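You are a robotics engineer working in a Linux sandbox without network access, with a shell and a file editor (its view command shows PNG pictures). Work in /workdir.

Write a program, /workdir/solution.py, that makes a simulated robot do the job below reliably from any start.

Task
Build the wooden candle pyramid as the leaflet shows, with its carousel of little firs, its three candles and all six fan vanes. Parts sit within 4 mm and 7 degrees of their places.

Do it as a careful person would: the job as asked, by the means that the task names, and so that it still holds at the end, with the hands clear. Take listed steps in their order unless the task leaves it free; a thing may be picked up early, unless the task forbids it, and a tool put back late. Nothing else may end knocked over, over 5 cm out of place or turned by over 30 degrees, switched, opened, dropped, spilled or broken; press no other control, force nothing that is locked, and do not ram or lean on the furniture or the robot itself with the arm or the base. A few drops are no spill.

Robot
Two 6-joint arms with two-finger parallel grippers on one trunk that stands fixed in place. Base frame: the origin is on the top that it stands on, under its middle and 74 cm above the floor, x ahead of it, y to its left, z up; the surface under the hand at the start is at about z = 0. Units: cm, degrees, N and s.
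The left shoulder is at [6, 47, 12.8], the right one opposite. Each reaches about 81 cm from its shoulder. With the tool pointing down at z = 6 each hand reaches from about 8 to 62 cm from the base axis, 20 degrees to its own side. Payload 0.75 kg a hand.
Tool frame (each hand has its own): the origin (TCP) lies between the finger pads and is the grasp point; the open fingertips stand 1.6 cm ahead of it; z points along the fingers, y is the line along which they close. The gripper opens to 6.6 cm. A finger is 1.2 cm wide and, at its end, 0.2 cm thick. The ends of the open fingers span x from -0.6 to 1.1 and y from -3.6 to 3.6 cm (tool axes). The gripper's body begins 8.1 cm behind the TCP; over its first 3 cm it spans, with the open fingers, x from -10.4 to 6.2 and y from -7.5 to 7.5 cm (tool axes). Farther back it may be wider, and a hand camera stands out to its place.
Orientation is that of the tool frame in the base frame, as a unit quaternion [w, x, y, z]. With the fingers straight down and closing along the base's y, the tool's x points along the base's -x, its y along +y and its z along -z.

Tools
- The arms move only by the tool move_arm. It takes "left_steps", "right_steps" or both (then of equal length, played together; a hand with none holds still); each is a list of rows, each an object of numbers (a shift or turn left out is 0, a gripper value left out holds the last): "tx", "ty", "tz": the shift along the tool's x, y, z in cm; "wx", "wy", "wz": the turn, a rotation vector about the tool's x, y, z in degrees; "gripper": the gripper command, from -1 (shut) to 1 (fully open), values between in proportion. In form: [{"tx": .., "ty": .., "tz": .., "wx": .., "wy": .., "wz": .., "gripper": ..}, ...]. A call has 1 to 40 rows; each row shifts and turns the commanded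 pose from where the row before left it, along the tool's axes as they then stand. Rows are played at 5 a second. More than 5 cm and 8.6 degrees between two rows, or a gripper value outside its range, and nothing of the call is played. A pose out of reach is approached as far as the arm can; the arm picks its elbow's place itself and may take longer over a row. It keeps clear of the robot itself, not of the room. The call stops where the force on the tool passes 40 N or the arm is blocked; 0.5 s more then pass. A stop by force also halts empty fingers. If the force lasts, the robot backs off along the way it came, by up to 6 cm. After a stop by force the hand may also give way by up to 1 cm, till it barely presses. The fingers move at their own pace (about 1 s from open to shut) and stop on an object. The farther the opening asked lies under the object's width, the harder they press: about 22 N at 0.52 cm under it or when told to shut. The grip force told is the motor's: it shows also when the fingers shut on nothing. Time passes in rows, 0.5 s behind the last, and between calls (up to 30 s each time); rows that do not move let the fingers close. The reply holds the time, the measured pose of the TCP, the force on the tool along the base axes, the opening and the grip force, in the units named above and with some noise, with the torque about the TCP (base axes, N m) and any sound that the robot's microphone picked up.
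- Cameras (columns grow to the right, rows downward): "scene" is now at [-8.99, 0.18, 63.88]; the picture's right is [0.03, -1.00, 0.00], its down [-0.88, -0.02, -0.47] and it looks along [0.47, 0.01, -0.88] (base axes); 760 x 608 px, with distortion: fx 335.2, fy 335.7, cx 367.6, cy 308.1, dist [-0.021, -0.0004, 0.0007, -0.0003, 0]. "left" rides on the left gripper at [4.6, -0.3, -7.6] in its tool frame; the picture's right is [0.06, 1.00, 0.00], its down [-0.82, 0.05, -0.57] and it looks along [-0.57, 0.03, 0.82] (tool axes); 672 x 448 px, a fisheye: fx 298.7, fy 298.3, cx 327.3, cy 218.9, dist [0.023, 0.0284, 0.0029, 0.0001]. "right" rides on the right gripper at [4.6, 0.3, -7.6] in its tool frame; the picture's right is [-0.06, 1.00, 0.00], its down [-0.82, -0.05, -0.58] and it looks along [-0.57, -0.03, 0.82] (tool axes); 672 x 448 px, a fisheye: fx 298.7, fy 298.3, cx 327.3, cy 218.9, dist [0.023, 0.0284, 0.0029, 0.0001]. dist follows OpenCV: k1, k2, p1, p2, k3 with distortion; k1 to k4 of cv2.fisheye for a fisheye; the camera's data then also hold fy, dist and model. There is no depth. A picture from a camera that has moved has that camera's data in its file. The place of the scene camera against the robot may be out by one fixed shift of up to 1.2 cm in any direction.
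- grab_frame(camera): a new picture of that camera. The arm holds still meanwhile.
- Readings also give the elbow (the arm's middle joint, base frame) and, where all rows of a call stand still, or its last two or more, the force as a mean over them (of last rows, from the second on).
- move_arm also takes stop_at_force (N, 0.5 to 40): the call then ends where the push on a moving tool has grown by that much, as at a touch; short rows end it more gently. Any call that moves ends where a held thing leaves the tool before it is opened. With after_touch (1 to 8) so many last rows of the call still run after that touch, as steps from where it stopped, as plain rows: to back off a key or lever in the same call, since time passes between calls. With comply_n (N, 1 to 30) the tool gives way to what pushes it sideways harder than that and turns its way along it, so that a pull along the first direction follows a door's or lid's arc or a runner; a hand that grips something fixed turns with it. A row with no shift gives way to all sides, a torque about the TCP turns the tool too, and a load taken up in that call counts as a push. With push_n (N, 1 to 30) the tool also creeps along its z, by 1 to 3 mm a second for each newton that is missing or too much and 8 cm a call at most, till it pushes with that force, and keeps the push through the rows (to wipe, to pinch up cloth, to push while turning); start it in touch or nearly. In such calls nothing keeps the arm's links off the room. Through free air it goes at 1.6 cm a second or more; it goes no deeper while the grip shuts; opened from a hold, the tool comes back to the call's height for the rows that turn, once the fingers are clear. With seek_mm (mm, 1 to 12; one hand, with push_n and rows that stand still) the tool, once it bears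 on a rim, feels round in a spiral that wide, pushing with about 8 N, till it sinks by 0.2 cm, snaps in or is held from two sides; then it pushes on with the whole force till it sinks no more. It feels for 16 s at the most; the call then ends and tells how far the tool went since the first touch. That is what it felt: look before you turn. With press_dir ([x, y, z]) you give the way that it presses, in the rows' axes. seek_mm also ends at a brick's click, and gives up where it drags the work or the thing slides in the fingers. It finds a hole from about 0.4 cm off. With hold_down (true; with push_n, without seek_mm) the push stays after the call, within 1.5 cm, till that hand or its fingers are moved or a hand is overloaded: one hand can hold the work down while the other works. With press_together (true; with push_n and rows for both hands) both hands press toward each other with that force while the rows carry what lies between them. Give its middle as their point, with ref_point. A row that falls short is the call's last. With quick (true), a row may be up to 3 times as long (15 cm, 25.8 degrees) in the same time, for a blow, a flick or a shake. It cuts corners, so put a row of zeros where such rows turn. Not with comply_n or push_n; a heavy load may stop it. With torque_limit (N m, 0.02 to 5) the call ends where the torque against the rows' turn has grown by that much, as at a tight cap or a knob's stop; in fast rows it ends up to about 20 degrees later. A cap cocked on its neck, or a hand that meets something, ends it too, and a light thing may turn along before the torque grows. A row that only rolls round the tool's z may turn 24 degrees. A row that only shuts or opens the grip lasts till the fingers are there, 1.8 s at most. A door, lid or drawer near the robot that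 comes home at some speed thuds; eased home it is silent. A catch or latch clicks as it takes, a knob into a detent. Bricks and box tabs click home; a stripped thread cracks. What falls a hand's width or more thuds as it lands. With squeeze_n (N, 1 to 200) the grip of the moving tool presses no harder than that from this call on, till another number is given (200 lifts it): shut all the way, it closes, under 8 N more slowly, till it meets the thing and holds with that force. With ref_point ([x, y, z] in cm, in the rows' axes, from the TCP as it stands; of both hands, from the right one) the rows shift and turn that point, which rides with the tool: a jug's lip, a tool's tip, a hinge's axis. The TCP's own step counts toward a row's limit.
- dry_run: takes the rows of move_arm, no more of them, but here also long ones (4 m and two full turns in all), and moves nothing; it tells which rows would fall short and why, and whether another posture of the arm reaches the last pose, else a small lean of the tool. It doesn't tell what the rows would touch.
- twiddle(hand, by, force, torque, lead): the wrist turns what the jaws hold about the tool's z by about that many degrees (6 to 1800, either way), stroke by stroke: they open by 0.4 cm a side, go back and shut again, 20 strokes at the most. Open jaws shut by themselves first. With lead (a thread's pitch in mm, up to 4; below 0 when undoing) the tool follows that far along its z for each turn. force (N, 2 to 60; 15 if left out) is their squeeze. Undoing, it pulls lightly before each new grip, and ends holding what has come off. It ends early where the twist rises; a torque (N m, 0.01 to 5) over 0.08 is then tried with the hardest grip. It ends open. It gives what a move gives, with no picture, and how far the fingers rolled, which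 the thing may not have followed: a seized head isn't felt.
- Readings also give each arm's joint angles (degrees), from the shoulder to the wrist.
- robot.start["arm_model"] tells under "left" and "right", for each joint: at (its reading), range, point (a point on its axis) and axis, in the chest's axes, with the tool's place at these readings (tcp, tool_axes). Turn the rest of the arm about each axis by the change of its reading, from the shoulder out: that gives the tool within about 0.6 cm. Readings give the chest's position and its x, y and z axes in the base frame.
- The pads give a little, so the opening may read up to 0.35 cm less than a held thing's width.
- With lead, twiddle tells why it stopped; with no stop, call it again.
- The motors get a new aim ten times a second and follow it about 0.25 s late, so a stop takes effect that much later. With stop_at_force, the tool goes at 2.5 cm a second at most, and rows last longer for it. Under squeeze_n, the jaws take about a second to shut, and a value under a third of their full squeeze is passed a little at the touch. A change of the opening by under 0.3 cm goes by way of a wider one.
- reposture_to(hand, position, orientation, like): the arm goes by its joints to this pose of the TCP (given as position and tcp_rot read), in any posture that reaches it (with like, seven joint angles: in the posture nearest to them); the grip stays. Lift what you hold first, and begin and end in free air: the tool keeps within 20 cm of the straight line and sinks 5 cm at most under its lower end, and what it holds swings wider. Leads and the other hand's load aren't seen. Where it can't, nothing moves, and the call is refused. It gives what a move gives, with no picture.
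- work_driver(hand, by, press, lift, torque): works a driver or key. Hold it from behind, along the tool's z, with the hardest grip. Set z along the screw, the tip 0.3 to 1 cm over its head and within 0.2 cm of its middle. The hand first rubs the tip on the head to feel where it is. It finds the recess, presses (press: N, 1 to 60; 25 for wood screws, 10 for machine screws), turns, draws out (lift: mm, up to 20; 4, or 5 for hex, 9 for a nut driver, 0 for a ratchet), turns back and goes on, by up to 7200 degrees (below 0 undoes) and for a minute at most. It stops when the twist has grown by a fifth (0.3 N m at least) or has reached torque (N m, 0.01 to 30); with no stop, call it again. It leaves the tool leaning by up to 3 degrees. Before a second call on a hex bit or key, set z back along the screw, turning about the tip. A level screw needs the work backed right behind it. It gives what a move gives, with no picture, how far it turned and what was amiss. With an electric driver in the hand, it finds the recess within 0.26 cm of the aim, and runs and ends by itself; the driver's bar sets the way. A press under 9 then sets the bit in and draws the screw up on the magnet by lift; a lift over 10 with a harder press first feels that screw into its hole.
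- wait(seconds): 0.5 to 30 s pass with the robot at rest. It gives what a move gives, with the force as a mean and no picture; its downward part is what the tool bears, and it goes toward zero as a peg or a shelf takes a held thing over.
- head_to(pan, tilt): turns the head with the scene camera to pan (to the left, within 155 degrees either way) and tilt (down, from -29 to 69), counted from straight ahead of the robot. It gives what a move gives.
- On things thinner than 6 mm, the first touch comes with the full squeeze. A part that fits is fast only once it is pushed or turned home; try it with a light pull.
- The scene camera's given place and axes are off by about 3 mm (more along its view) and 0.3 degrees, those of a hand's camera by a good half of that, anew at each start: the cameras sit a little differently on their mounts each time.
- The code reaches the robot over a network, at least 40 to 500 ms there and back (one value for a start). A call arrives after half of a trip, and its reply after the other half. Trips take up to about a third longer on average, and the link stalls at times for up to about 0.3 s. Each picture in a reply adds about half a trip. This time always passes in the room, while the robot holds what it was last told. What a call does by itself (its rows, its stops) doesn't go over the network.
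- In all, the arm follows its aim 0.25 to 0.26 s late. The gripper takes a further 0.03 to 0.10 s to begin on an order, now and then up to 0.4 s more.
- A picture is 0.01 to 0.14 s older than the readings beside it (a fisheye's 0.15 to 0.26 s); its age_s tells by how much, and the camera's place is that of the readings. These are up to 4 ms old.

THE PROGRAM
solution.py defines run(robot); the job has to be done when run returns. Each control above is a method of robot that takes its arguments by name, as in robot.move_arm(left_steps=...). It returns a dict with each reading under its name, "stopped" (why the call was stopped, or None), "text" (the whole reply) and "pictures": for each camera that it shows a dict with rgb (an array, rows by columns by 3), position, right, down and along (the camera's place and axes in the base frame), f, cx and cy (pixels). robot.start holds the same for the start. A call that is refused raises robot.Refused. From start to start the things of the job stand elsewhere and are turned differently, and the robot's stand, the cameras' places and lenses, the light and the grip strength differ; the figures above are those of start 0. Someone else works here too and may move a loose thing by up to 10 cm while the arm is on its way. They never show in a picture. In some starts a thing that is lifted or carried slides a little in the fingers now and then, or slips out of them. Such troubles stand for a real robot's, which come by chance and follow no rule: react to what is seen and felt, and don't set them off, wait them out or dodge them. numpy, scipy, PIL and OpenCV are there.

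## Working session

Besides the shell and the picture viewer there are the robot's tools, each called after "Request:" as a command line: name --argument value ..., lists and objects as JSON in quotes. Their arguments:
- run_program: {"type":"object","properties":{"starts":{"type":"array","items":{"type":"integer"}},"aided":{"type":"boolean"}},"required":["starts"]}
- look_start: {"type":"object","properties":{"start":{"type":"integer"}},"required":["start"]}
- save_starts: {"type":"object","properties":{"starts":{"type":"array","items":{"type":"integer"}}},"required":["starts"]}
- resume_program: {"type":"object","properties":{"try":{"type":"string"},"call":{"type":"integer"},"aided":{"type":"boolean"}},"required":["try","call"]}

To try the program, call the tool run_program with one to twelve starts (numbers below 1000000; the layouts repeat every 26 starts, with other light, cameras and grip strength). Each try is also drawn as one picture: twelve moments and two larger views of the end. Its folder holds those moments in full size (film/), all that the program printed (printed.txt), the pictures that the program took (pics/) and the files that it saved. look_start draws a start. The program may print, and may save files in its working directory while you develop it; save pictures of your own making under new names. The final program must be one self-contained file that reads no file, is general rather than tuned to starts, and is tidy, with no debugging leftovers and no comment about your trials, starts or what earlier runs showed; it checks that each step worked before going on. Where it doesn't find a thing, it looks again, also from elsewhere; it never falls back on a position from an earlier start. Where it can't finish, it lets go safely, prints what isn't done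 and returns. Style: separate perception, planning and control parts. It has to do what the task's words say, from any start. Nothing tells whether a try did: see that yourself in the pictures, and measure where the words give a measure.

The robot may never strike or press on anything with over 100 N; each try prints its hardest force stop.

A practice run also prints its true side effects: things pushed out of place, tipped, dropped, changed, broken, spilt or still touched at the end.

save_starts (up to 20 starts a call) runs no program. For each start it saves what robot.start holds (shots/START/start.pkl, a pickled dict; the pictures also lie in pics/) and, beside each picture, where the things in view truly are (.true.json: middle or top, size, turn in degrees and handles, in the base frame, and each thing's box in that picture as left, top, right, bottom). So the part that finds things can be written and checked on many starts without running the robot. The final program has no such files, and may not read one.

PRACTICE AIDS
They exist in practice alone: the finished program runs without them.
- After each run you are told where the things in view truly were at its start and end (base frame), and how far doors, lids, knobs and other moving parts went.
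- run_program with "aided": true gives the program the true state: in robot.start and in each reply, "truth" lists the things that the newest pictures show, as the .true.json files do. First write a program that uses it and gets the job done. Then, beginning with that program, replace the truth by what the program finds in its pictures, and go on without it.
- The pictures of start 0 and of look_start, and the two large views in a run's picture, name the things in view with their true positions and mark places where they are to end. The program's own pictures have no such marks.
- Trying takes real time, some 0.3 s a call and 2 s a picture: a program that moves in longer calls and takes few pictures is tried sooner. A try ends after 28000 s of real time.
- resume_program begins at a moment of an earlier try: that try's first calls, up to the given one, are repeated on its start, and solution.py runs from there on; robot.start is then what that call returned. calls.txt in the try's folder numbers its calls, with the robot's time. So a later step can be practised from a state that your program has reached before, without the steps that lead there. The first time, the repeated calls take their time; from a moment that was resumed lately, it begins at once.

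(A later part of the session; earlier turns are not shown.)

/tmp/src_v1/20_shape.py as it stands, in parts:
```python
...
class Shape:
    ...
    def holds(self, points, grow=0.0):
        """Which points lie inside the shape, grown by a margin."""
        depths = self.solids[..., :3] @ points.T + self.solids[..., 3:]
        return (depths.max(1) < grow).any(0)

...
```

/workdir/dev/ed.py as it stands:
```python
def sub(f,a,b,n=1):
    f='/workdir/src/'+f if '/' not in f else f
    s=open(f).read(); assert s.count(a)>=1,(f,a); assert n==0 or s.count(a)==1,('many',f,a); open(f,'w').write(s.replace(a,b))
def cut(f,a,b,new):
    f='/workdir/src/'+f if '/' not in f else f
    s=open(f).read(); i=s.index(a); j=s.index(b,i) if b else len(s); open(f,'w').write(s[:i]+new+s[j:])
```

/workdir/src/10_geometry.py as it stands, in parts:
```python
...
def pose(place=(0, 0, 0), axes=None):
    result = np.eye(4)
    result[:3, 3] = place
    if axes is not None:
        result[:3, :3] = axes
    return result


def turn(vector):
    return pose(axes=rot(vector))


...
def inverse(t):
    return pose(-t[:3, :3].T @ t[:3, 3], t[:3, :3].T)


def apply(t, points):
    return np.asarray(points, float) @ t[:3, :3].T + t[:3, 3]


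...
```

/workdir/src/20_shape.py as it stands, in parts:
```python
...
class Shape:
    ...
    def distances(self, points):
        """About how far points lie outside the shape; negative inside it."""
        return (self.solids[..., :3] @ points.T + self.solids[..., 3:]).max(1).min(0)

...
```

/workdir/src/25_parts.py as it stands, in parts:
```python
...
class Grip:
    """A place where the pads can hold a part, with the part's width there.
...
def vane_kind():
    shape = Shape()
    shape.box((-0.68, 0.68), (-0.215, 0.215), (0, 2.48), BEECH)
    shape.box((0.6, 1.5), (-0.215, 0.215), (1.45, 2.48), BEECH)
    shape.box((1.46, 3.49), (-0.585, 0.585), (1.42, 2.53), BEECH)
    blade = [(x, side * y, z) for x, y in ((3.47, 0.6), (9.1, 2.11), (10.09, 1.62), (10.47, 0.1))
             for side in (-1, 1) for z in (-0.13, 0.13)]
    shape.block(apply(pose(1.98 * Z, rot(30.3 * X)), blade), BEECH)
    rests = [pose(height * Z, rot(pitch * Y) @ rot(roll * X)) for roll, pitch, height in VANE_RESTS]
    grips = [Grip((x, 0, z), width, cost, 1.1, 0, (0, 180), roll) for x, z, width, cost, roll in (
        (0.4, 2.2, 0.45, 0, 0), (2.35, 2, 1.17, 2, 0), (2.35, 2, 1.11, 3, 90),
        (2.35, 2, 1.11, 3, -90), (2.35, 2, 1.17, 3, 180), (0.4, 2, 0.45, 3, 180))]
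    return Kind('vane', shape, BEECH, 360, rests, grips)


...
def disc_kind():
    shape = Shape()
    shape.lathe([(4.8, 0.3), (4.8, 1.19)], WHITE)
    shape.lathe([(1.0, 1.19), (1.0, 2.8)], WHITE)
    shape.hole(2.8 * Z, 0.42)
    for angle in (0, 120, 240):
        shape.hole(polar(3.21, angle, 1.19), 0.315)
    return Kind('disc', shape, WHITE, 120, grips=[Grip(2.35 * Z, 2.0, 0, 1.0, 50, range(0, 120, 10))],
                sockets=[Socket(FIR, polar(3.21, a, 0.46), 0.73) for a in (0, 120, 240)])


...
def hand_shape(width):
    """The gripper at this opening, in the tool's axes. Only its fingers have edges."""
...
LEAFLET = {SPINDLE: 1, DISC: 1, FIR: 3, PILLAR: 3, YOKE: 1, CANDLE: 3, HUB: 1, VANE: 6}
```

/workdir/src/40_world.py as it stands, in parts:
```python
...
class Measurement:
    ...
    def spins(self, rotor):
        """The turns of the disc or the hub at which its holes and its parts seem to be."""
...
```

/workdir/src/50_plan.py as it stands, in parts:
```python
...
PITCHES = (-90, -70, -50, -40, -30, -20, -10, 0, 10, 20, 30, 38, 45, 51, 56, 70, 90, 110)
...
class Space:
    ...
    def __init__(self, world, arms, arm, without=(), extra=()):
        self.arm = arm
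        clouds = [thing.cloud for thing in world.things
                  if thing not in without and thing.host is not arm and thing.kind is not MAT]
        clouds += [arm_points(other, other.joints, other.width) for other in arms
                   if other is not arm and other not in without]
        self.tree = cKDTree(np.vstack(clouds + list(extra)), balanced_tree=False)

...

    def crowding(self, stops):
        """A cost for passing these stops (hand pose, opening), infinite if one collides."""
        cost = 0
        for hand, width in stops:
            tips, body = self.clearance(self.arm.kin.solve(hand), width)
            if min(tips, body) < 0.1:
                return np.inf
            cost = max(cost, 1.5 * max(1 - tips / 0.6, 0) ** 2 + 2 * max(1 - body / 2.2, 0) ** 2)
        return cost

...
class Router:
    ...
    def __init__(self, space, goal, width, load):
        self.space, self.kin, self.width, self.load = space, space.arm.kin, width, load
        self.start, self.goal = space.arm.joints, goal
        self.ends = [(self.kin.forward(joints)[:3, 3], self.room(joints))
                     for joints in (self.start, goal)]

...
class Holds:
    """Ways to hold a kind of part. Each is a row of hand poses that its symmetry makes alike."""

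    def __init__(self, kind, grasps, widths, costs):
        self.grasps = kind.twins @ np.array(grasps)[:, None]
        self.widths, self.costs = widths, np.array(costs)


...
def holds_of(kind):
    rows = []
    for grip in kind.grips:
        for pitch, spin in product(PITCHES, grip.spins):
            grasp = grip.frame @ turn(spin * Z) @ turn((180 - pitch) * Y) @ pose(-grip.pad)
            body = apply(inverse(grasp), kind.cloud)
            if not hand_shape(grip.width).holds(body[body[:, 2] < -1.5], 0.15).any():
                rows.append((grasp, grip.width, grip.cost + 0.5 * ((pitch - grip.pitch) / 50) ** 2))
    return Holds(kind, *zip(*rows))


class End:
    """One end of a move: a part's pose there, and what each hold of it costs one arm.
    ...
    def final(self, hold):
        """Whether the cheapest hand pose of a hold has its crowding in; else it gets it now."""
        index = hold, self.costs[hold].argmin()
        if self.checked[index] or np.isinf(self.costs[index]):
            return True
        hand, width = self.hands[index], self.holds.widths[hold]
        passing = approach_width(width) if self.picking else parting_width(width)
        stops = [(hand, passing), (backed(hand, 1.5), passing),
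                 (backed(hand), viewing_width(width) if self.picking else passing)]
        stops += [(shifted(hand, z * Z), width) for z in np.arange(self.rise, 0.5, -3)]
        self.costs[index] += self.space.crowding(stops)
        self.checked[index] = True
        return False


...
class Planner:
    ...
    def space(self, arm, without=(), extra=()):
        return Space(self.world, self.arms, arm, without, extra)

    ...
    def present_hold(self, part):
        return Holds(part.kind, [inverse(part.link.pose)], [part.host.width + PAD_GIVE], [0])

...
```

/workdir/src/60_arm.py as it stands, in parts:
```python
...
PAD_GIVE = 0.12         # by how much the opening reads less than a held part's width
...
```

```bash
cd /workdir; cat dev/dbg.py dev/ed.py dev/mock.py dev/x_vane.py dev/lg.sh; ls runs; du -sh runs; df -h /workdir | tail -1
```

```text
from load import *
import os
RESUME=''
_cwd=os.getcwd(); os.chdir('/tmp'); 
import load
load.RESUME=''
exec(open('/workdir/dev/tail.py').read(),load.__dict__); os.chdir(_cwd)
def ld(run,name):
    f=sorted(glob.glob(f'/workdir/runs/{run}/dbg/{name}*'))[0]
    o=load._U(open(f,'rb')).load()
    def fix(x):
        if isinstance(x,View): x.smooth=cv2.GaussianBlur(x.rgb.astype(np.float32),(0,0),0.6)
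        elif isinstance(x,(list,tuple)):
            for y in x: fix(y)
    fix(o)
    if run[:3]=='009' and isinstance(o,tuple) and isinstance(o[0],Eyes):
        for t in o[0].world.things:
            if is_held(t): t.link.info=np.linalg.inv(covariance(IN_HAND,PADS,t.link.pose))
            elif t.socket: t.link.info=Thing(t.kind,t.pose,t.socket.spread,t.host,t.socket).link.info; t.link.mean=t.link.mean@t.socket.droop
    return o
def show(run,ns,size=440,pad=40,cols=4,out='/tmp/a.png',dots=True):
    ims=[]
    for n in ns:
        r=run
        if ':' in str(n): r,n=n.split(':'); r=run[:9]+r
        if glob.glob(f'/workdir/runs/{r}/dbg/%04d_confirm*'%int(n)):
            E,v,t=ld(r,'%04d_confirm'%int(n)); print(n,E.confirm(v,t)); vs,ts=[v],[t]
        else: E,vs,ts,a=ld(r,'%04d_measure'%int(n)); print(n,np.round(E.measure(vs,ts,*a),2))
        for v in vs:
            im=np.ascontiguousarray(overlay(v,[t for t in v.things if getattr(t,'kind',None) not in (MAT,TRUNK)] if dots else [E.world.things[0]],size,ts[0] if pad else None,pad=pad)); ims.append((n,im))
    rows=[[]]
    for n,im in ims:
        im=im.copy(); cv2.putText(im,str(n),(4,16),0,.5,(255,255,0),1)
        if sum(i.shape[1] for i in rows[-1])+im.shape[1]>cols*size: rows.append([])
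        rows[-1].append(im)
    W=max(sum(i.shape[1] for i in r) for r in rows); pad_=lambda i,h,w:np.pad(i,((0,h-i.shape[0]),(0,w-i.shape[1]),(0,0)))
    rows=[np.hstack([pad_(i,max(j.shape[0] for j in r),i.shape[1]) for i in r]) for r in rows]
    cv2.imwrite(out,np.vstack([pad_(r,r.shape[0],W) for r in rows])[...,::-1])
if __name__=='__main__':
    kw=dict(a.split('=') for a in sys.argv[2:] if '=' in a)
    show(sys.argv[1],[a for a in sys.argv[2:] if '=' not in a],**{k:int(v) for k,v in kw.items()})
def sub(f,a,b,n=1):
    f='/workdir/src/'+f if '/' not in f else f
    s=open(f).read(); assert s.count(a)>=1,(f,a); assert n==0 or s.count(a)==1,('many',f,a); open(f,'w').write(s.replace(a,b))
def cut(f,a,b,new):
    f='/workdir/src/'+f if '/' not in f else f
    s=open(f).read(); i=s.index(a); j=s.index(b,i) if b else len(s); open(f,'w').write(s[:i]+new+s[j:])
# flat-shaded stand-in for the robot, to test the program's logic offline
import os,sys
from load import *
import load
KINDS={k.name:k for k in (*LEAFLET,*RACKS,BASE,MAT,SURROUNDINGS)}
COL=np.zeros((256,3)); COL[:]=(205,198,180)
for p,c in {HOLE:(25,20,15),WALNUT:(85,58,38),BRASS:(150,118,50),BEECH:(200,160,105),GREEN:(32,52,28),NAVY:(36,36,58),RED:(130,32,28),WHITE:(232,222,198),BLACK:(30,29,27),FELT:(78,82,94),CLUTTER:(120,120,110)}.items(): COL[p]=c
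class Fake:
    Refused=type('Refused',(Exception,),{})
    def __init__(s,n,events=None):
        s.start=pickle.load(open(f'/workdir/shots/{n}/start.pkl','rb')); s.rd={k:v for k,v in s.start.items() if k not in('pictures','arm_model')}
        s.arms={k:Arm(s,k,s.rd) for k in('left','right')}; w=s.w=World(); s.rng=np.random.default_rng(n); s.pics=0; s.events=events
        for nm,p,h,k in pickle.load(open(f'/workdir/dev/layouts/layout{n}.pkl','rb')): w.things.append(Thing(KINDS[nm],p))
        t=json.load(open(glob.glob(f'/workdir/shots/{n}/pics/*scene*.true.json')[0])); t=t['things'] if isinstance(t,dict) else t
        if not w.of(HUB): w.things.append(Thing(HUB,pose([*t[4]['centre'][:2],0])))
        for k in (FIR,VANE,CANDLE,PILLAR,YOKE,DISC):
            while w.missing(k)>0:
                x=Thing(k,np.eye(4)); x.put(Planner([],w).free_spots(x)[-1]@k.rests[0],ON_TABLE); w.things.append(x)
        s.head=camera_pose(s.start['pictures']['scene'])
    def reply(s,dt): s.rd['t']+=dt; return dict(s.rd,stopped=None,text='')
    def head_to(s,pan,tilt):
        s.head=pose(s.head[:3,3],rot(pan*Z)@rot(tilt*Y)@np.array([[0,0,1],[-1,0,0],[0,-1,0.]])); return s.reply(1)
    def move_arm(s,**k):
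        side='left' if 'left_steps' in k else 'right'; a=s.arms[side]; rows=k[side+'_steps']; assert 0<len(rows)<=40
        for r in rows:
            st=np.array([r.get(n,0) for n in('tx','ty','tz','wx','wy','wz')]); assert np.linalg.norm(st[:3])<=5 and np.linalg.norm(st[3:])<=8.6
            p=nudged(a.read,st); s.rd[side+'_position']=p[:3,3]; s.rd[side+'_tcp_rot']=np.roll(Rotation.from_matrix(p[:3,:3]).as_quat(),1)
            if 'gripper' in r:
                wd=(r['gripper']+1)*3.3
                if wd==0:
                    for t in s.w.of(*LEAFLET):
                        d,g=min(((np.linalg.norm(apply(p,g.pad)-apply(t.pose,g.frame[:3,3]))+(t.kind is VANE)*(1-abs((t.pose@g.frame)[:3,1]@p[:3,1])),g) for g in t.kind.grips),key=lambda x:x[0])
                        if d<.8:
                            wd=g.width-.1; q=t.pose
                            if t.kind is VANE:
                                y=(q@g.frame)[:3,1]; q=pivot(apply(q,g.frame[:3,3]),rotvec(swing(y,p[:3,1]*np.sign(y@p[:3,1]))))@q
                            t.put(q,ON_TABLE,a)
                else:
                    for t in s.w.on(a): s.drop(t)
                s.rd[side+'_gripper_width']=wd
        if s.events: s.events(s,a,rows)
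        return s.reply(.2*len(rows)+.7)
    def drop(s,t):
        q=t.pose
        for h,so in s.w.vacancies(t.kind):
            home=nearest_twin(h.pose@so.pose,q,ROUND if so.turns else t.kind.symmetry)
            if near(home,q,1.2,10): return t.put(home,ON_TABLE,h,so)
        rest=min(t.kind.rests,key=lambda r:angle_between(r[2,:3],q[2,:3]) if t.kind is VANE else abs(r[2,2]-q[2,2]))
        if t.kind is VANE and angle_between(rest[2,:3],q[2,:3])>22 and q[2,2]<0: rest=t.kind.rests[0]
        ax=0 if t.kind is VANE or rest[2,2]>.99 else 2
        n=turn((heading(q[:3,ax])-heading(rest[:3,ax]))*Z)@rest; t.put(shifted(n,(t.middle-apply(n,t.shape.middle))*(1,1,0)),ON_TABLE)
    def grab_frame(s,camera): s.pics+=1; return s.reply(.2)
def oracle(r,n):
    def twin(t): return min(r.w.of(t.kind),key=lambda x:np.linalg.norm(x.middle-t.middle))
    def look(s,arm=None): s.robot.grab_frame(camera='x'); v=type('V',(),{})(); v.trim=Link(np.eye(4)); return v
    def discover(s,v):
        w=s.world
        if not w.of(BASE):
            for nm,p,h,k in pickle.load(open(f'/workdir/dev/layouts/layout{n}.pkl','rb')):
                host=w.of(KINDS[h])[0] if h else None
                w.things.append(Thing(KINDS[nm],p,ON_TABLE,host,host.kind.sockets[k] if k is not None else None))
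        for t in r.w.things:
            if w.missing(t.kind)>0 and all(np.linalg.norm(x.middle-t.middle)>1 for x in w.of(t.kind)): w.things.append(Thing(t.kind,t.pose))
    def measure(s,vs,ts,*a):
        out=[]
        for t in ts:
            x=twin(t); ok=np.linalg.norm(x.middle-t.middle)<(3 if a else 2); out.append(.7*ok)
            if ok: t.link.pose=inverse(chain_pose(t.chain[:-1]))@nudged(nearest_twin(x.pose,t.pose,t.kind.symmetry),r.rng.normal(size=6)*(.01,.01,.01,.1,.1,.1))
        return out
    Eyes.look=look; Eyes.discover=discover; Eyes.review=lambda s,v:s.discover(v); Eyes.measure=measure; Eyes.confirm=lambda s,v,t:s.measure([v],[t],1)[0]>0
    Eyes.register=lambda *a:True; Eyes.calibrate=lambda *a:0; load.support=lambda x:1
def one(n,events=None):
    d=f'/workdir/runs/mock_{n}'; os.system('rm -rf '+d); os.makedirs(d); os.chdir(d)
    load.RESUME=''; exec(open('/workdir/dev/tail.py').read(),load.__dict__)
    if os.environ.get('EXTRA'): exec(open('/workdir/'+os.environ['EXTRA']).read(),load.__dict__)
    if not os.environ.get('DUMP'): load._dump=lambda n,o,f=load._dump:'route' in n and f(n,o)
    load.PATIENCE=2; Arm.lag=lambda s,j:np.full(6,1e-3)
    r=Fake(n,events); oracle(r,n); t0=time.time(); import io,contextlib; o=io.StringIO()
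    with contextlib.redirect_stdout(o): load.run(r)
    print(n,'true todo',[k.name for k in r.w.to_do()],'pics',r.pics,'cpu %d'%(time.time()-t0),o.getvalue().replace('\n','; ').replace('Setback: the','')[:400],flush=True)
if __name__=='__main__':
    from multiprocessing import Pool
    Pool(2,maxtasksperchild=1).map(one,list(map(int,sys.argv[1:])) or range(26),1)
import pickle as _p2
_X = dict(mode='full', tries=0)
_Builder_init = Builder.__init__
def _init(s, robot):
    for n in range(26):
        if np.allclose(_p2.load(open('/workdir/shots/%d/start.pkl' % n, 'rb'))['left_position'], robot.start['left_position'], atol=.06): _X['n'] = n
    if _X.get('n') in VANE_ONLY:
        _X['mode'] = 'vane'
        World.to_do = lambda w: [k for k in (SPINDLE, HUB, VANE) if len(w.built(k)) < LEAFLET[k]]
    _Builder_init(s, robot)
Builder.__init__ = _init
VANE_ONLY = (1, 2, 5, 6, 10)
_adv = Builder.advance
def _advance(s, k):
    if _S['t'] > (650 if _X['mode'] == 'vane' else 1000): raise RuntimeError('time cap')
    _adv(s, k)
Builder.advance = _advance
PATIENCE = 4
def _tilt(s, move):
    arm, part = move.arm, move.part
    station = s.ahead(move)[0]; grasp = inverse(part.link.pose)
    def at(dx, dy, dz, share, sg): return station @ pose((dx, sg * dy, dz)) @ pivot(np.array([-0.68, sg * .215, 0]), share * np.array([-sg * 12, -10, 0])) @ grasp
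    sg = min((1, -1), key=lambda g: arm.kin.strain(at(0, 0, 0, 1, g)))
    arm.settle(at(.3, -.2, .4, 1, sg), part.link.pose[:3, 3], .1, 2)
    P = [at(.3, -.2, z, 1, sg) for z in (.1, -.2, -.45)] + [at(.3 + .25 * np.sin(i * np.pi / 2), -.2 + .4 * i / 12, -.55, 1, sg) for i in range(13)]
    arm.follow([arm.kin.solve(p) for p in P], free=False)
    note('  tilt rubbed corner', apply(inverse(station) @ part.pose, [-.68, sg * .215, 0]) - (-.68, sg * .215, 0))
    P = [at(-.15, .1, -.6, sh, sg) for sh in (1, .75, .5, .25, 0)] + [at(0, 0, -.9, 0, sg)]
    arm.follow([arm.kin.solve(p) for p in P], free=False)
def _seek(s, move):
    arm, part = move.arm, move.part
    station = s.ahead(move)[0]
    arm.follow(arm.line(station @ pose(-.6 * Z) @ inverse(part.link.pose), .3), free=False)
    if step_between(station, part.pose)[2] > -.35:
        r = arm.robot.move_arm(**{arm.side + '_steps': [{}] * 3}, push_n=6, seek_mm=3, press_dir=(-arm.read[2, :3]).tolist())
        arm.readings.update(r); arm.aim = arm.read; note('  seek', _S['last'])
    else: note('  no seek needed')
_bh = Hands.bring_home
def _bring(s, move, watchers):
    arm, part = move.arm, move.part
    if part.kind not in (HUB, VANE): return _bh(s, move, watchers)
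    k = len(s.world.built(VANE)) * (_X['mode'] == 'vane'); pushes = 0
    for _ in range(12):
        s.check_hold(part, watchers, [move.goal.host])
        station, *further = s.ahead(move); miss = step_between(station, part.pose)
        if not further:
            pushes += 1
            if pushes == 1:
                arm.follow(arm.line(shifted(arm.pose, -1.1 * Z), .4), free=False); continue
            if miss[2] < .2 or pushes > 2:
                note('DEPTH', part.kind.name, miss)
                if part.kind is HUB and abs(miss[2]) > .15: move.goal.socket.pose[2, 3] += miss[2]
                return
            s.push(move)
        elif s.line_up(part, station):
            v = (0, 1, 0, 2)[k % 4] if part.kind is VANE else 0; k += 1; before = step_between(station, part.pose)
            (Hands.push, _tilt, _seek)[v](s, move)
            note('VARIANT', part.kind.name, v, 'w', move.width, 'from', before, 'to', step_between(station, part.pose))
    raise Setback('does not go in')
Hands.bring_home = _bring
#!/bin/bash
# compact log: lg.sh run from to [grep]
sed -E "s/\| (left|right) joints allow a turn about the tool's z of: \[[^]]*\]//; s/array\(//g; s/\]\)/]/g; s/ +/ /g; s/\[ /[/g; s/ \]/]/g; s/ ,/,/g; s/g\[\] //; s/ cpu[0-9.]*//; s/([^0-9])0\./\1./g; s/, / /g" /workdir/runs/$1/log.txt | awk -v a=${2:-0} -v b=${3:-99999} '{n=substr($1,2)+0; if (n>=a && n<=b) print}' | grep -E "${4:-.}"
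002_start1
004_start0
005_start24
006_start0
006_start2
006_start4
007_start23
007_start24
008_start3
008_start4
008_start7
009_start0
009_start1
009_start10
009_start2
009_start3
009_start5
009_start6
009_start7
mock_0
mock_1
mock_2
mock_3
mock_4
mock_5
mock_6
mock_7
mock_8
mock_9
1.7G	runs
/dev/vda        252G  3.5G   78G   5% /
```

View /workdir/start0/pics/000_scene.png

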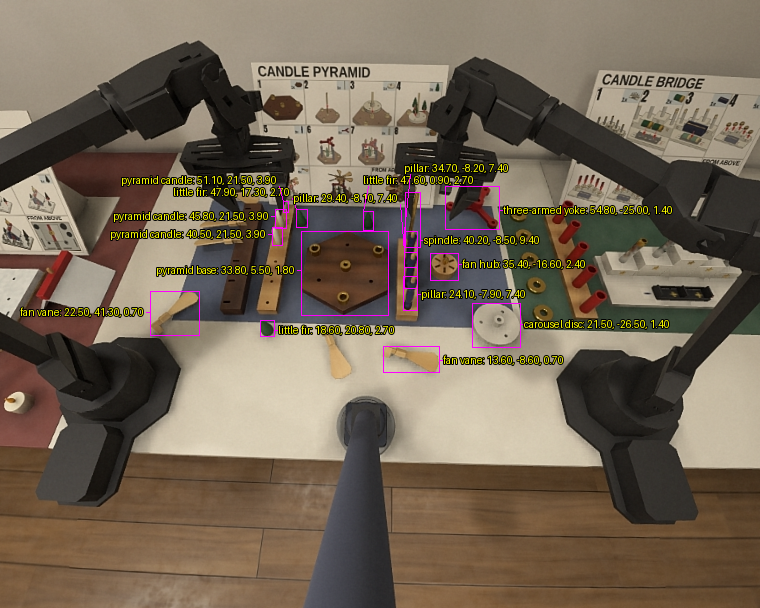

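```bash
cd /workdir/dev; cat load.py; python3 - <<'E'
from ed import *
sub('50_plan.py','''            body = apply(inverse(grasp), kind.cloud)
            if not hand_shape(grip.width).holds(body[body[:, 2] < -1.5], 0.15).any():
                rows.append((grasp, grip.width, grip.cost + 0.5 * ((pitch - grip.pitch) / 50) ** 2))
''','''            body = apply(inverse(grasp), kind.cloud)
            gaps = hand_shape(grip.width).distances(body)
            bulge = gaps[np.abs(body[:, 1]) > grip.width / 2 + 0.25].min(initial=1)
            if gaps[body[:, 2] < -1.5].min(initial=bulge) > 0.15:
                rows.append((grasp, grip.width, grip.cost + 0.5 * ((pitch - grip.pitch) / 50) ** 2
                             + 3 * max(1 - bulge / 0.6, 0) ** 2))
''')
sub('25_parts.py','''    grips = [Grip((x, 0, z), width, cost, 1.1, 0, (0, 180), roll) for x, z, width, cost, roll in (
        (0.4, 2.2, 0.45, 0, 0), (2.35, 2, 1.17, 2, 0), (2.35, 2, 1.11, 3, 90),
        (2.35, 2, 1.11, 3, -90), (2.35, 2, 1.17, 3, 180), (0.4, 2, 0.45, 3, 180))]
''','''    places = ((0.15, 2.2, 0.45, 0, 0), (2.35, 2, 1.17, 2, 0), (2.35, 2, 1.11, 3, 90),
              (2.35, 2, 1.11, 3, -90), (2.35, 2, 1.17, 3, 180), (0.15, 2, 0.45, 3, 180))
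    grips = [Grip((x, 0, z), width, cost + spin / 150, 1.1, 0, [spin], roll)
             for (x, z, width, cost, roll), spin in product(places, (0, 180))]
''')
sub('25_parts.py','[(4.8, 0.3), (4.8, 1.19)]','[(4.78, 0.03), (4.78, 1.19)]')
E
cat > t26.py <<'E'
from load import *
for k in LEAFLET:
    h=holds_of(k); print(k.name,len(h.costs))
    for grip in k.grips:
        out=[]
        for pitch in PITCHES:
            grasp = grip.frame @ turn(grip.spins[0] * Z) @ turn((180 - pitch) * Y) @ pose(-grip.pad)
            body = apply(inverse(grasp), k.cloud); gaps = hand_shape(grip.width).distances(body)
            bulge = gaps[np.abs(body[:, 1]) > grip.width / 2 + 0.25].min(initial=1)
            out.append('%d:%.2f'%(pitch,bulge) if gaps[body[:, 2] < -1.5].min(initial=bulge) > 0.15 and bulge<.6 else '' if gaps[body[:, 2] < -1.5].min(initial=bulge) > 0.15 else '%d:X'%pitch)
        print('  ',grip.frame[:3,3],grip.spins[0],' '.join(filter(None,out)))
E
python3 t26.py
```

```text
import glob, sys, pickle, json, time
sys.path.insert(0,'/workdir/dev')
for _f in sorted(glob.glob('/workdir/src/*.py')):
    exec(compile(open(_f).read(),_f,'exec'),globals())
from util import montage, camRp, quat2R
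np.set_printoptions(precision=2,suppress=True,linewidth=170)
def campose(p):
    R,t=camRp(p); return pose(t,R)
def overlay(view,things=None,scale=2,crop=None,gamma=.75,flip=True,pad=25):
    im=(255*(view.rgb/255.)**gamma).astype(np.uint8)
    O=[Outline(view,t) for t in (things or view.things) if len(view.things[t][0].rows)]
    x0=y0=0
    if crop:
        px=np.vstack([o.pixels for o in O]+[np.zeros((0,2))]) if crop is True else Outline(view,crop).pixels
        if len(px):
            x0,y0=np.maximum(px.min(0)-pad,0).astype(int); x1,y1=(px.max(0)+pad).astype(int); im=im[y0:y1,x0:x1]
    if scale>20: scale=min(scale/im.shape[1],.75*scale/im.shape[0])
    im=cv2.resize(im,None,fx=scale,fy=scale,interpolation=cv2.INTER_CUBIC)
    for o in O:
        for p,c in zip(o.pixels,o.crease):
            u=((p-(x0,y0)+.5)*scale-.5)*16
            cv2.circle(im,(int(u[0]),int(u[1])),int(16*min(1.3,.35*scale)),(0,255,255) if c else (255,0,255),-1,cv2.LINE_AA,4)
    return im[::-1,::-1] if flip and view.fisheye else im
spindle 48
   [0.  0.  7.5] 0 -30:X -20:X -10:X 0:X 10:X 20:X
   [ 0.  0. 10.] 0 
   [ 0.  0. 13.] 0 
disc 180
   [0.   0.   2.35] 0 -90:X -70:0.53 -50:0.38 -40:0.40 -30:0.46 -20:0.43 -10:0.46 0:0.54 10:0.47 20:0.37 30:0.29 38:0.35 45:0.42 51:0.43 56:0.37 70:0.40 90:X 110:X
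fir 36
   [0.  0.  1.6] 0 
   [0.  0.  2.8] 0 
pillar 36
   [0.   0.   6.05] 0 
   [ 0.   0.  10.2] 0 
yoke 184
   [0.  0.  2.2] 0 -70:0.54 -50:0.38 -40:0.47 -30:0.53 -20:0.56 -10:0.54 0:0.48 10:0.36 20:0.31 30:0.43 38:0.51 45:0.56 51:0.59 56:0.60 70:0.58 90:0.19 110:X
candle 36
   [0. 0. 4.] 0 
   [0. 0. 5.] 0 
hub 108
   [0.  0.  1.5] 0 
vane 152
   [0.15 0.   2.2 ] 0 -90:X -70:X -50:X -40:0.21 -30:0.47
   [0.15 0.   2.2 ] 180 38:0.46 45:0.29 51:X 56:X 70:X 90:X 110:X
   [2.35 0.   2.  ] 0 -90:X -70:X -50:X -40:0.26
   [2.35 0.   2.  ] 180 45:0.41 51:X 56:X 70:X 90:X 110:X
   [2.35 0.   2.  ] 0 -90:X -70:X -50:X 30:0.49 38:0.30 45:X 51:X 56:X 70:X 90:X 110:X
   [2.35 0.   2.  ] 180 -90:X -70:X -50:X -40:X -30:0.31 -20:0.54 51:0.23 56:X 70:X 90:X 110:X
   [2.35 0.   2.  ] 0 -90:X -70:X -50:X 30:0.49 38:0.30 45:X 51:X 56:X 70:X 90:X 110:X
   [2.35 0.   2.  ] 180 -90:X -70:X -50:X -40:X -30:0.31 -20:0.54 51:0.23 56:X 70:X 90:X 110:X
   [2.35 0.   2.  ] 0 -90:X -70:X -50:X -40:0.27
   [2.35 0.   2.  ] 180 45:0.40 51:0.16 56:X 70:X 90:X 110:X
   [0.15 0.   2.  ] 0 -90:X -70:X -50:X -40:0.32
   [0.15 0.   2.  ] 180 45:0.41 51:0.23 56:X 70:X 90:X 110:X
```

```bash
cd /workdir/dev; grep -h -o "| .*out of reach.*" ../runs/009*/log.txt | cut -c1-420 | head -2; grep -h SETBACK ../runs/009*/log.txt | grep -v "the " | cut -c1-300 | head -3; python3 - <<'E'
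import pickle
s=pickle.load(open('/workdir/shots/0/start.pkl','rb')); print(s['arm_model']['left']['range'], s['arm_model']['left']['at'])
E
python3 - <<'E'
from ed import *
cut('50_plan.py','''            gaps = hand_shape(grip.width).distances(body)''','''    return Holds(kind, *zip(*rows))''','''            bulges = body[(body[:, 2] < -1.5) | (np.abs(body[:, 1]) > grip.width / 2 + 0.25)]
            if hand_shape(grip.width).distances(bulges).min(initial=1) > 0.25:
                rows.append((grasp, grip.width, grip.cost + 0.5 * ((pitch - grip.pitch) / 50) ** 2))
''')
sub('50_plan.py','''    def crowding(self, stops):
        """A cost for passing these stops (hand pose, opening), infinite if one collides."""''','''    def crowding(self, stops, least):
        """A cost for passing these stops (hand pose, opening), infinite under the least gaps."""''')
sub('50_plan.py','if min(tips, body) < 0.1:','if tips < least[0] or body < least[1]:')
sub('50_plan.py','''    def __init__(self, kind, grasps, widths, costs):
        self.grasps = kind.twins @ np.array(grasps)[:, None]
        self.widths, self.costs = widths, np.array(costs)''','''    def __init__(self, kind, grasps, widths, costs, least_gaps=(0.1, 0.1)):
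        self.grasps = kind.twins @ np.array(grasps)[:, None]
        self.widths, self.costs, self.least_gaps = widths, np.array(costs), least_gaps''')
sub('50_plan.py','self.space.crowding(stops)','self.space.crowding(stops, self.holds.least_gaps)')
sub('50_plan.py','[part.host.width + PAD_GIVE], [0])','[part.host.width + PAD_GIVE], [0], (0, -0.2))')
E
python3 t26.py | grep -v "^ "; sed -n 1,200p /workdir/runs/009_start0/printed.txt | head -30; ./lg.sh 009_start0 0 9999 '=====|plan|delivery|SETBACK|FITTED' | cut -c1-220 | head -30
```

```text
| left hand out of reach, approached as far as the arm can: row 20 (row 20: joint 6 at its end (1 is at the shoulder); short by 0.3 cm and 4.0 degrees) left joints allow a turn about the tool's z of: [350.0, 0.0] at [28.81  6.74 22.47]
| left hand out of reach, approached as far as the arm can: row 1 (row 1: joint 6 at its end (1 is at the shoulder); short by 0.5 cm and 4.0 degrees) left joints allow a turn about the tool's z of: [350.0, 0.0] at [28.79  6.76 22.49]
[[-175.0, 175.0], [-104.0, 70.0], [0.0, 0.0], [2.0, 178.0], [-175.0, 175.0], [-105.0, 126.0], [-175.0, 175.0]] [49.75, 3.77, 0.0, 82.87, 0.0, 94.52, 49.39]
spindle 48
disc 180
fir 36
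pillar 36
yoke 183
candle 36
hub 108
vane 147
Setback: the fir cannot be set down as it is held
Setback: the fir cannot be set down as it is held
Setback: the fir cannot be set down as it is held
Setback: the fir cannot be set down as it is held
Stopped: the fir cannot be set down as it is held
Not fitted: 3 x fir, 3 x pillar, 1 x yoke, 3 x candle, 1 x hub, 6 x vane
calls 97 t 272.8
[26 73s] ===== spindle 1 0
[26 73s] plan spindle@[40.5 -8.07 .64] tilt1.3 yaw88 right w.80 cost .59 to [34.26 5.85 .41] q [[37. 43. 64. 33. 71. -92.] [62. 44. 63. -2. 43. 3.]]
[28 77s] plan spindle@[40.55 -8.01 .62] tilt1.7 yaw88 right w.80 cost .13 to [34.26 5.85 .41] q [[37. 44. 64. 33. 71. -92.] [62. 44. 63. -2. 43. 3.]]
[33 84s] delivery spindle@[40.41 -8.02 4.17] tilt1.3 yaw88 right w.80 cost .00 to [34.26 5.85 .41] q [[62. 44. 64. -1. 41. 3.]]
[55 114s] FITTED spindle [-. .02 .07 .06 -.21 .] TRUE [33.8 5.5 9.2] tilt0 yaw-149.0 z[.4 17.9] est[34.24 5.78 9.24]
[55 114s] ===== disc 1 0
[55 114s] plan disc@[21.7 -25.73 -.] tilt.1 yaw88 right w2.00 cost 1.64 to [34.26 5.79 3.49] q [[25. 34. 109. 38. 84. -154.] [77. 53. 64. -65. 57. 103.]]
[57 123s] plan disc@[21.98 -25.99 .02] tilt.3 yaw88 right w2.00 cost 1.05 to [34.26 5.79 3.49] q [[25. 33. 109. 37. 84. -154.] [77. 53. 64. -65. 57. 103.]]
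[62 131s] delivery disc@[21.93 -25.86 1.61] tilt.3 yaw88 right w1.98 cost .69 to [34.26 5.79 3.49] q [[77. 53. 64. -65. 58. 102.]]
[85 170s] FITTED disc [-.04 .03 .02 .28 .59 -.] TRUE [33.9 5.6 4.8] tilt0 yaw-102.0 z[3.4 6.2] est[34.41 5.94 5.]
[85 170s] ===== fir 1 0
[85 170s] plan fir@[18.98 21.63 -.] tilt.1 yaw-0 right w2.45 cost 1.73 to [31.27 6.59 3.91] q [[82. 63. 47. -18. 27. 25.] [77. 49. 65. -51. 52. 86.]]
[87 181s] plan fir@[19.23 21.22 .] tilt.8 yaw0 right w2.45 cost 1.29 to [31.27 6.59 3.91] q [[81. 62. 48. -17. 28. 24.] [77. 49. 65. -51. 52. 86.]]
[93 194s] delivery None
[93 194s] SETBACK the fir cannot be set down as it is held | r n3 F[-1.3 -.2 -3.6] w2.36 gf22.0 
[94 212s] ===== fir 1 1
[94 212s] delivery None
[94 212s] SETBACK the fir cannot be set down as it is held | r n2 F[-.2 1.8 -3.0] w2.36 gf22.2 
[95 231s] ===== fir 1 2
[95 231s] delivery None
[95 231s] SETBACK the fir cannot be set down as it is held | r n2 F[-.8 .6 -3.5] w2.36 gf22.5 
[96 252s] ===== fir 1 3
[96 252s] delivery None
[96 252s] SETBACK the fir cannot be set down as it is held | r n2 F[1.2 1.7 -3.8] w2.36 gf21.9 
[97 273s] delivery None
[97 273s] SETBACK the fir cannot be set down as it is held | r n2 F[.4 2.4 -2.9] w2.36 gf21.7 
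```

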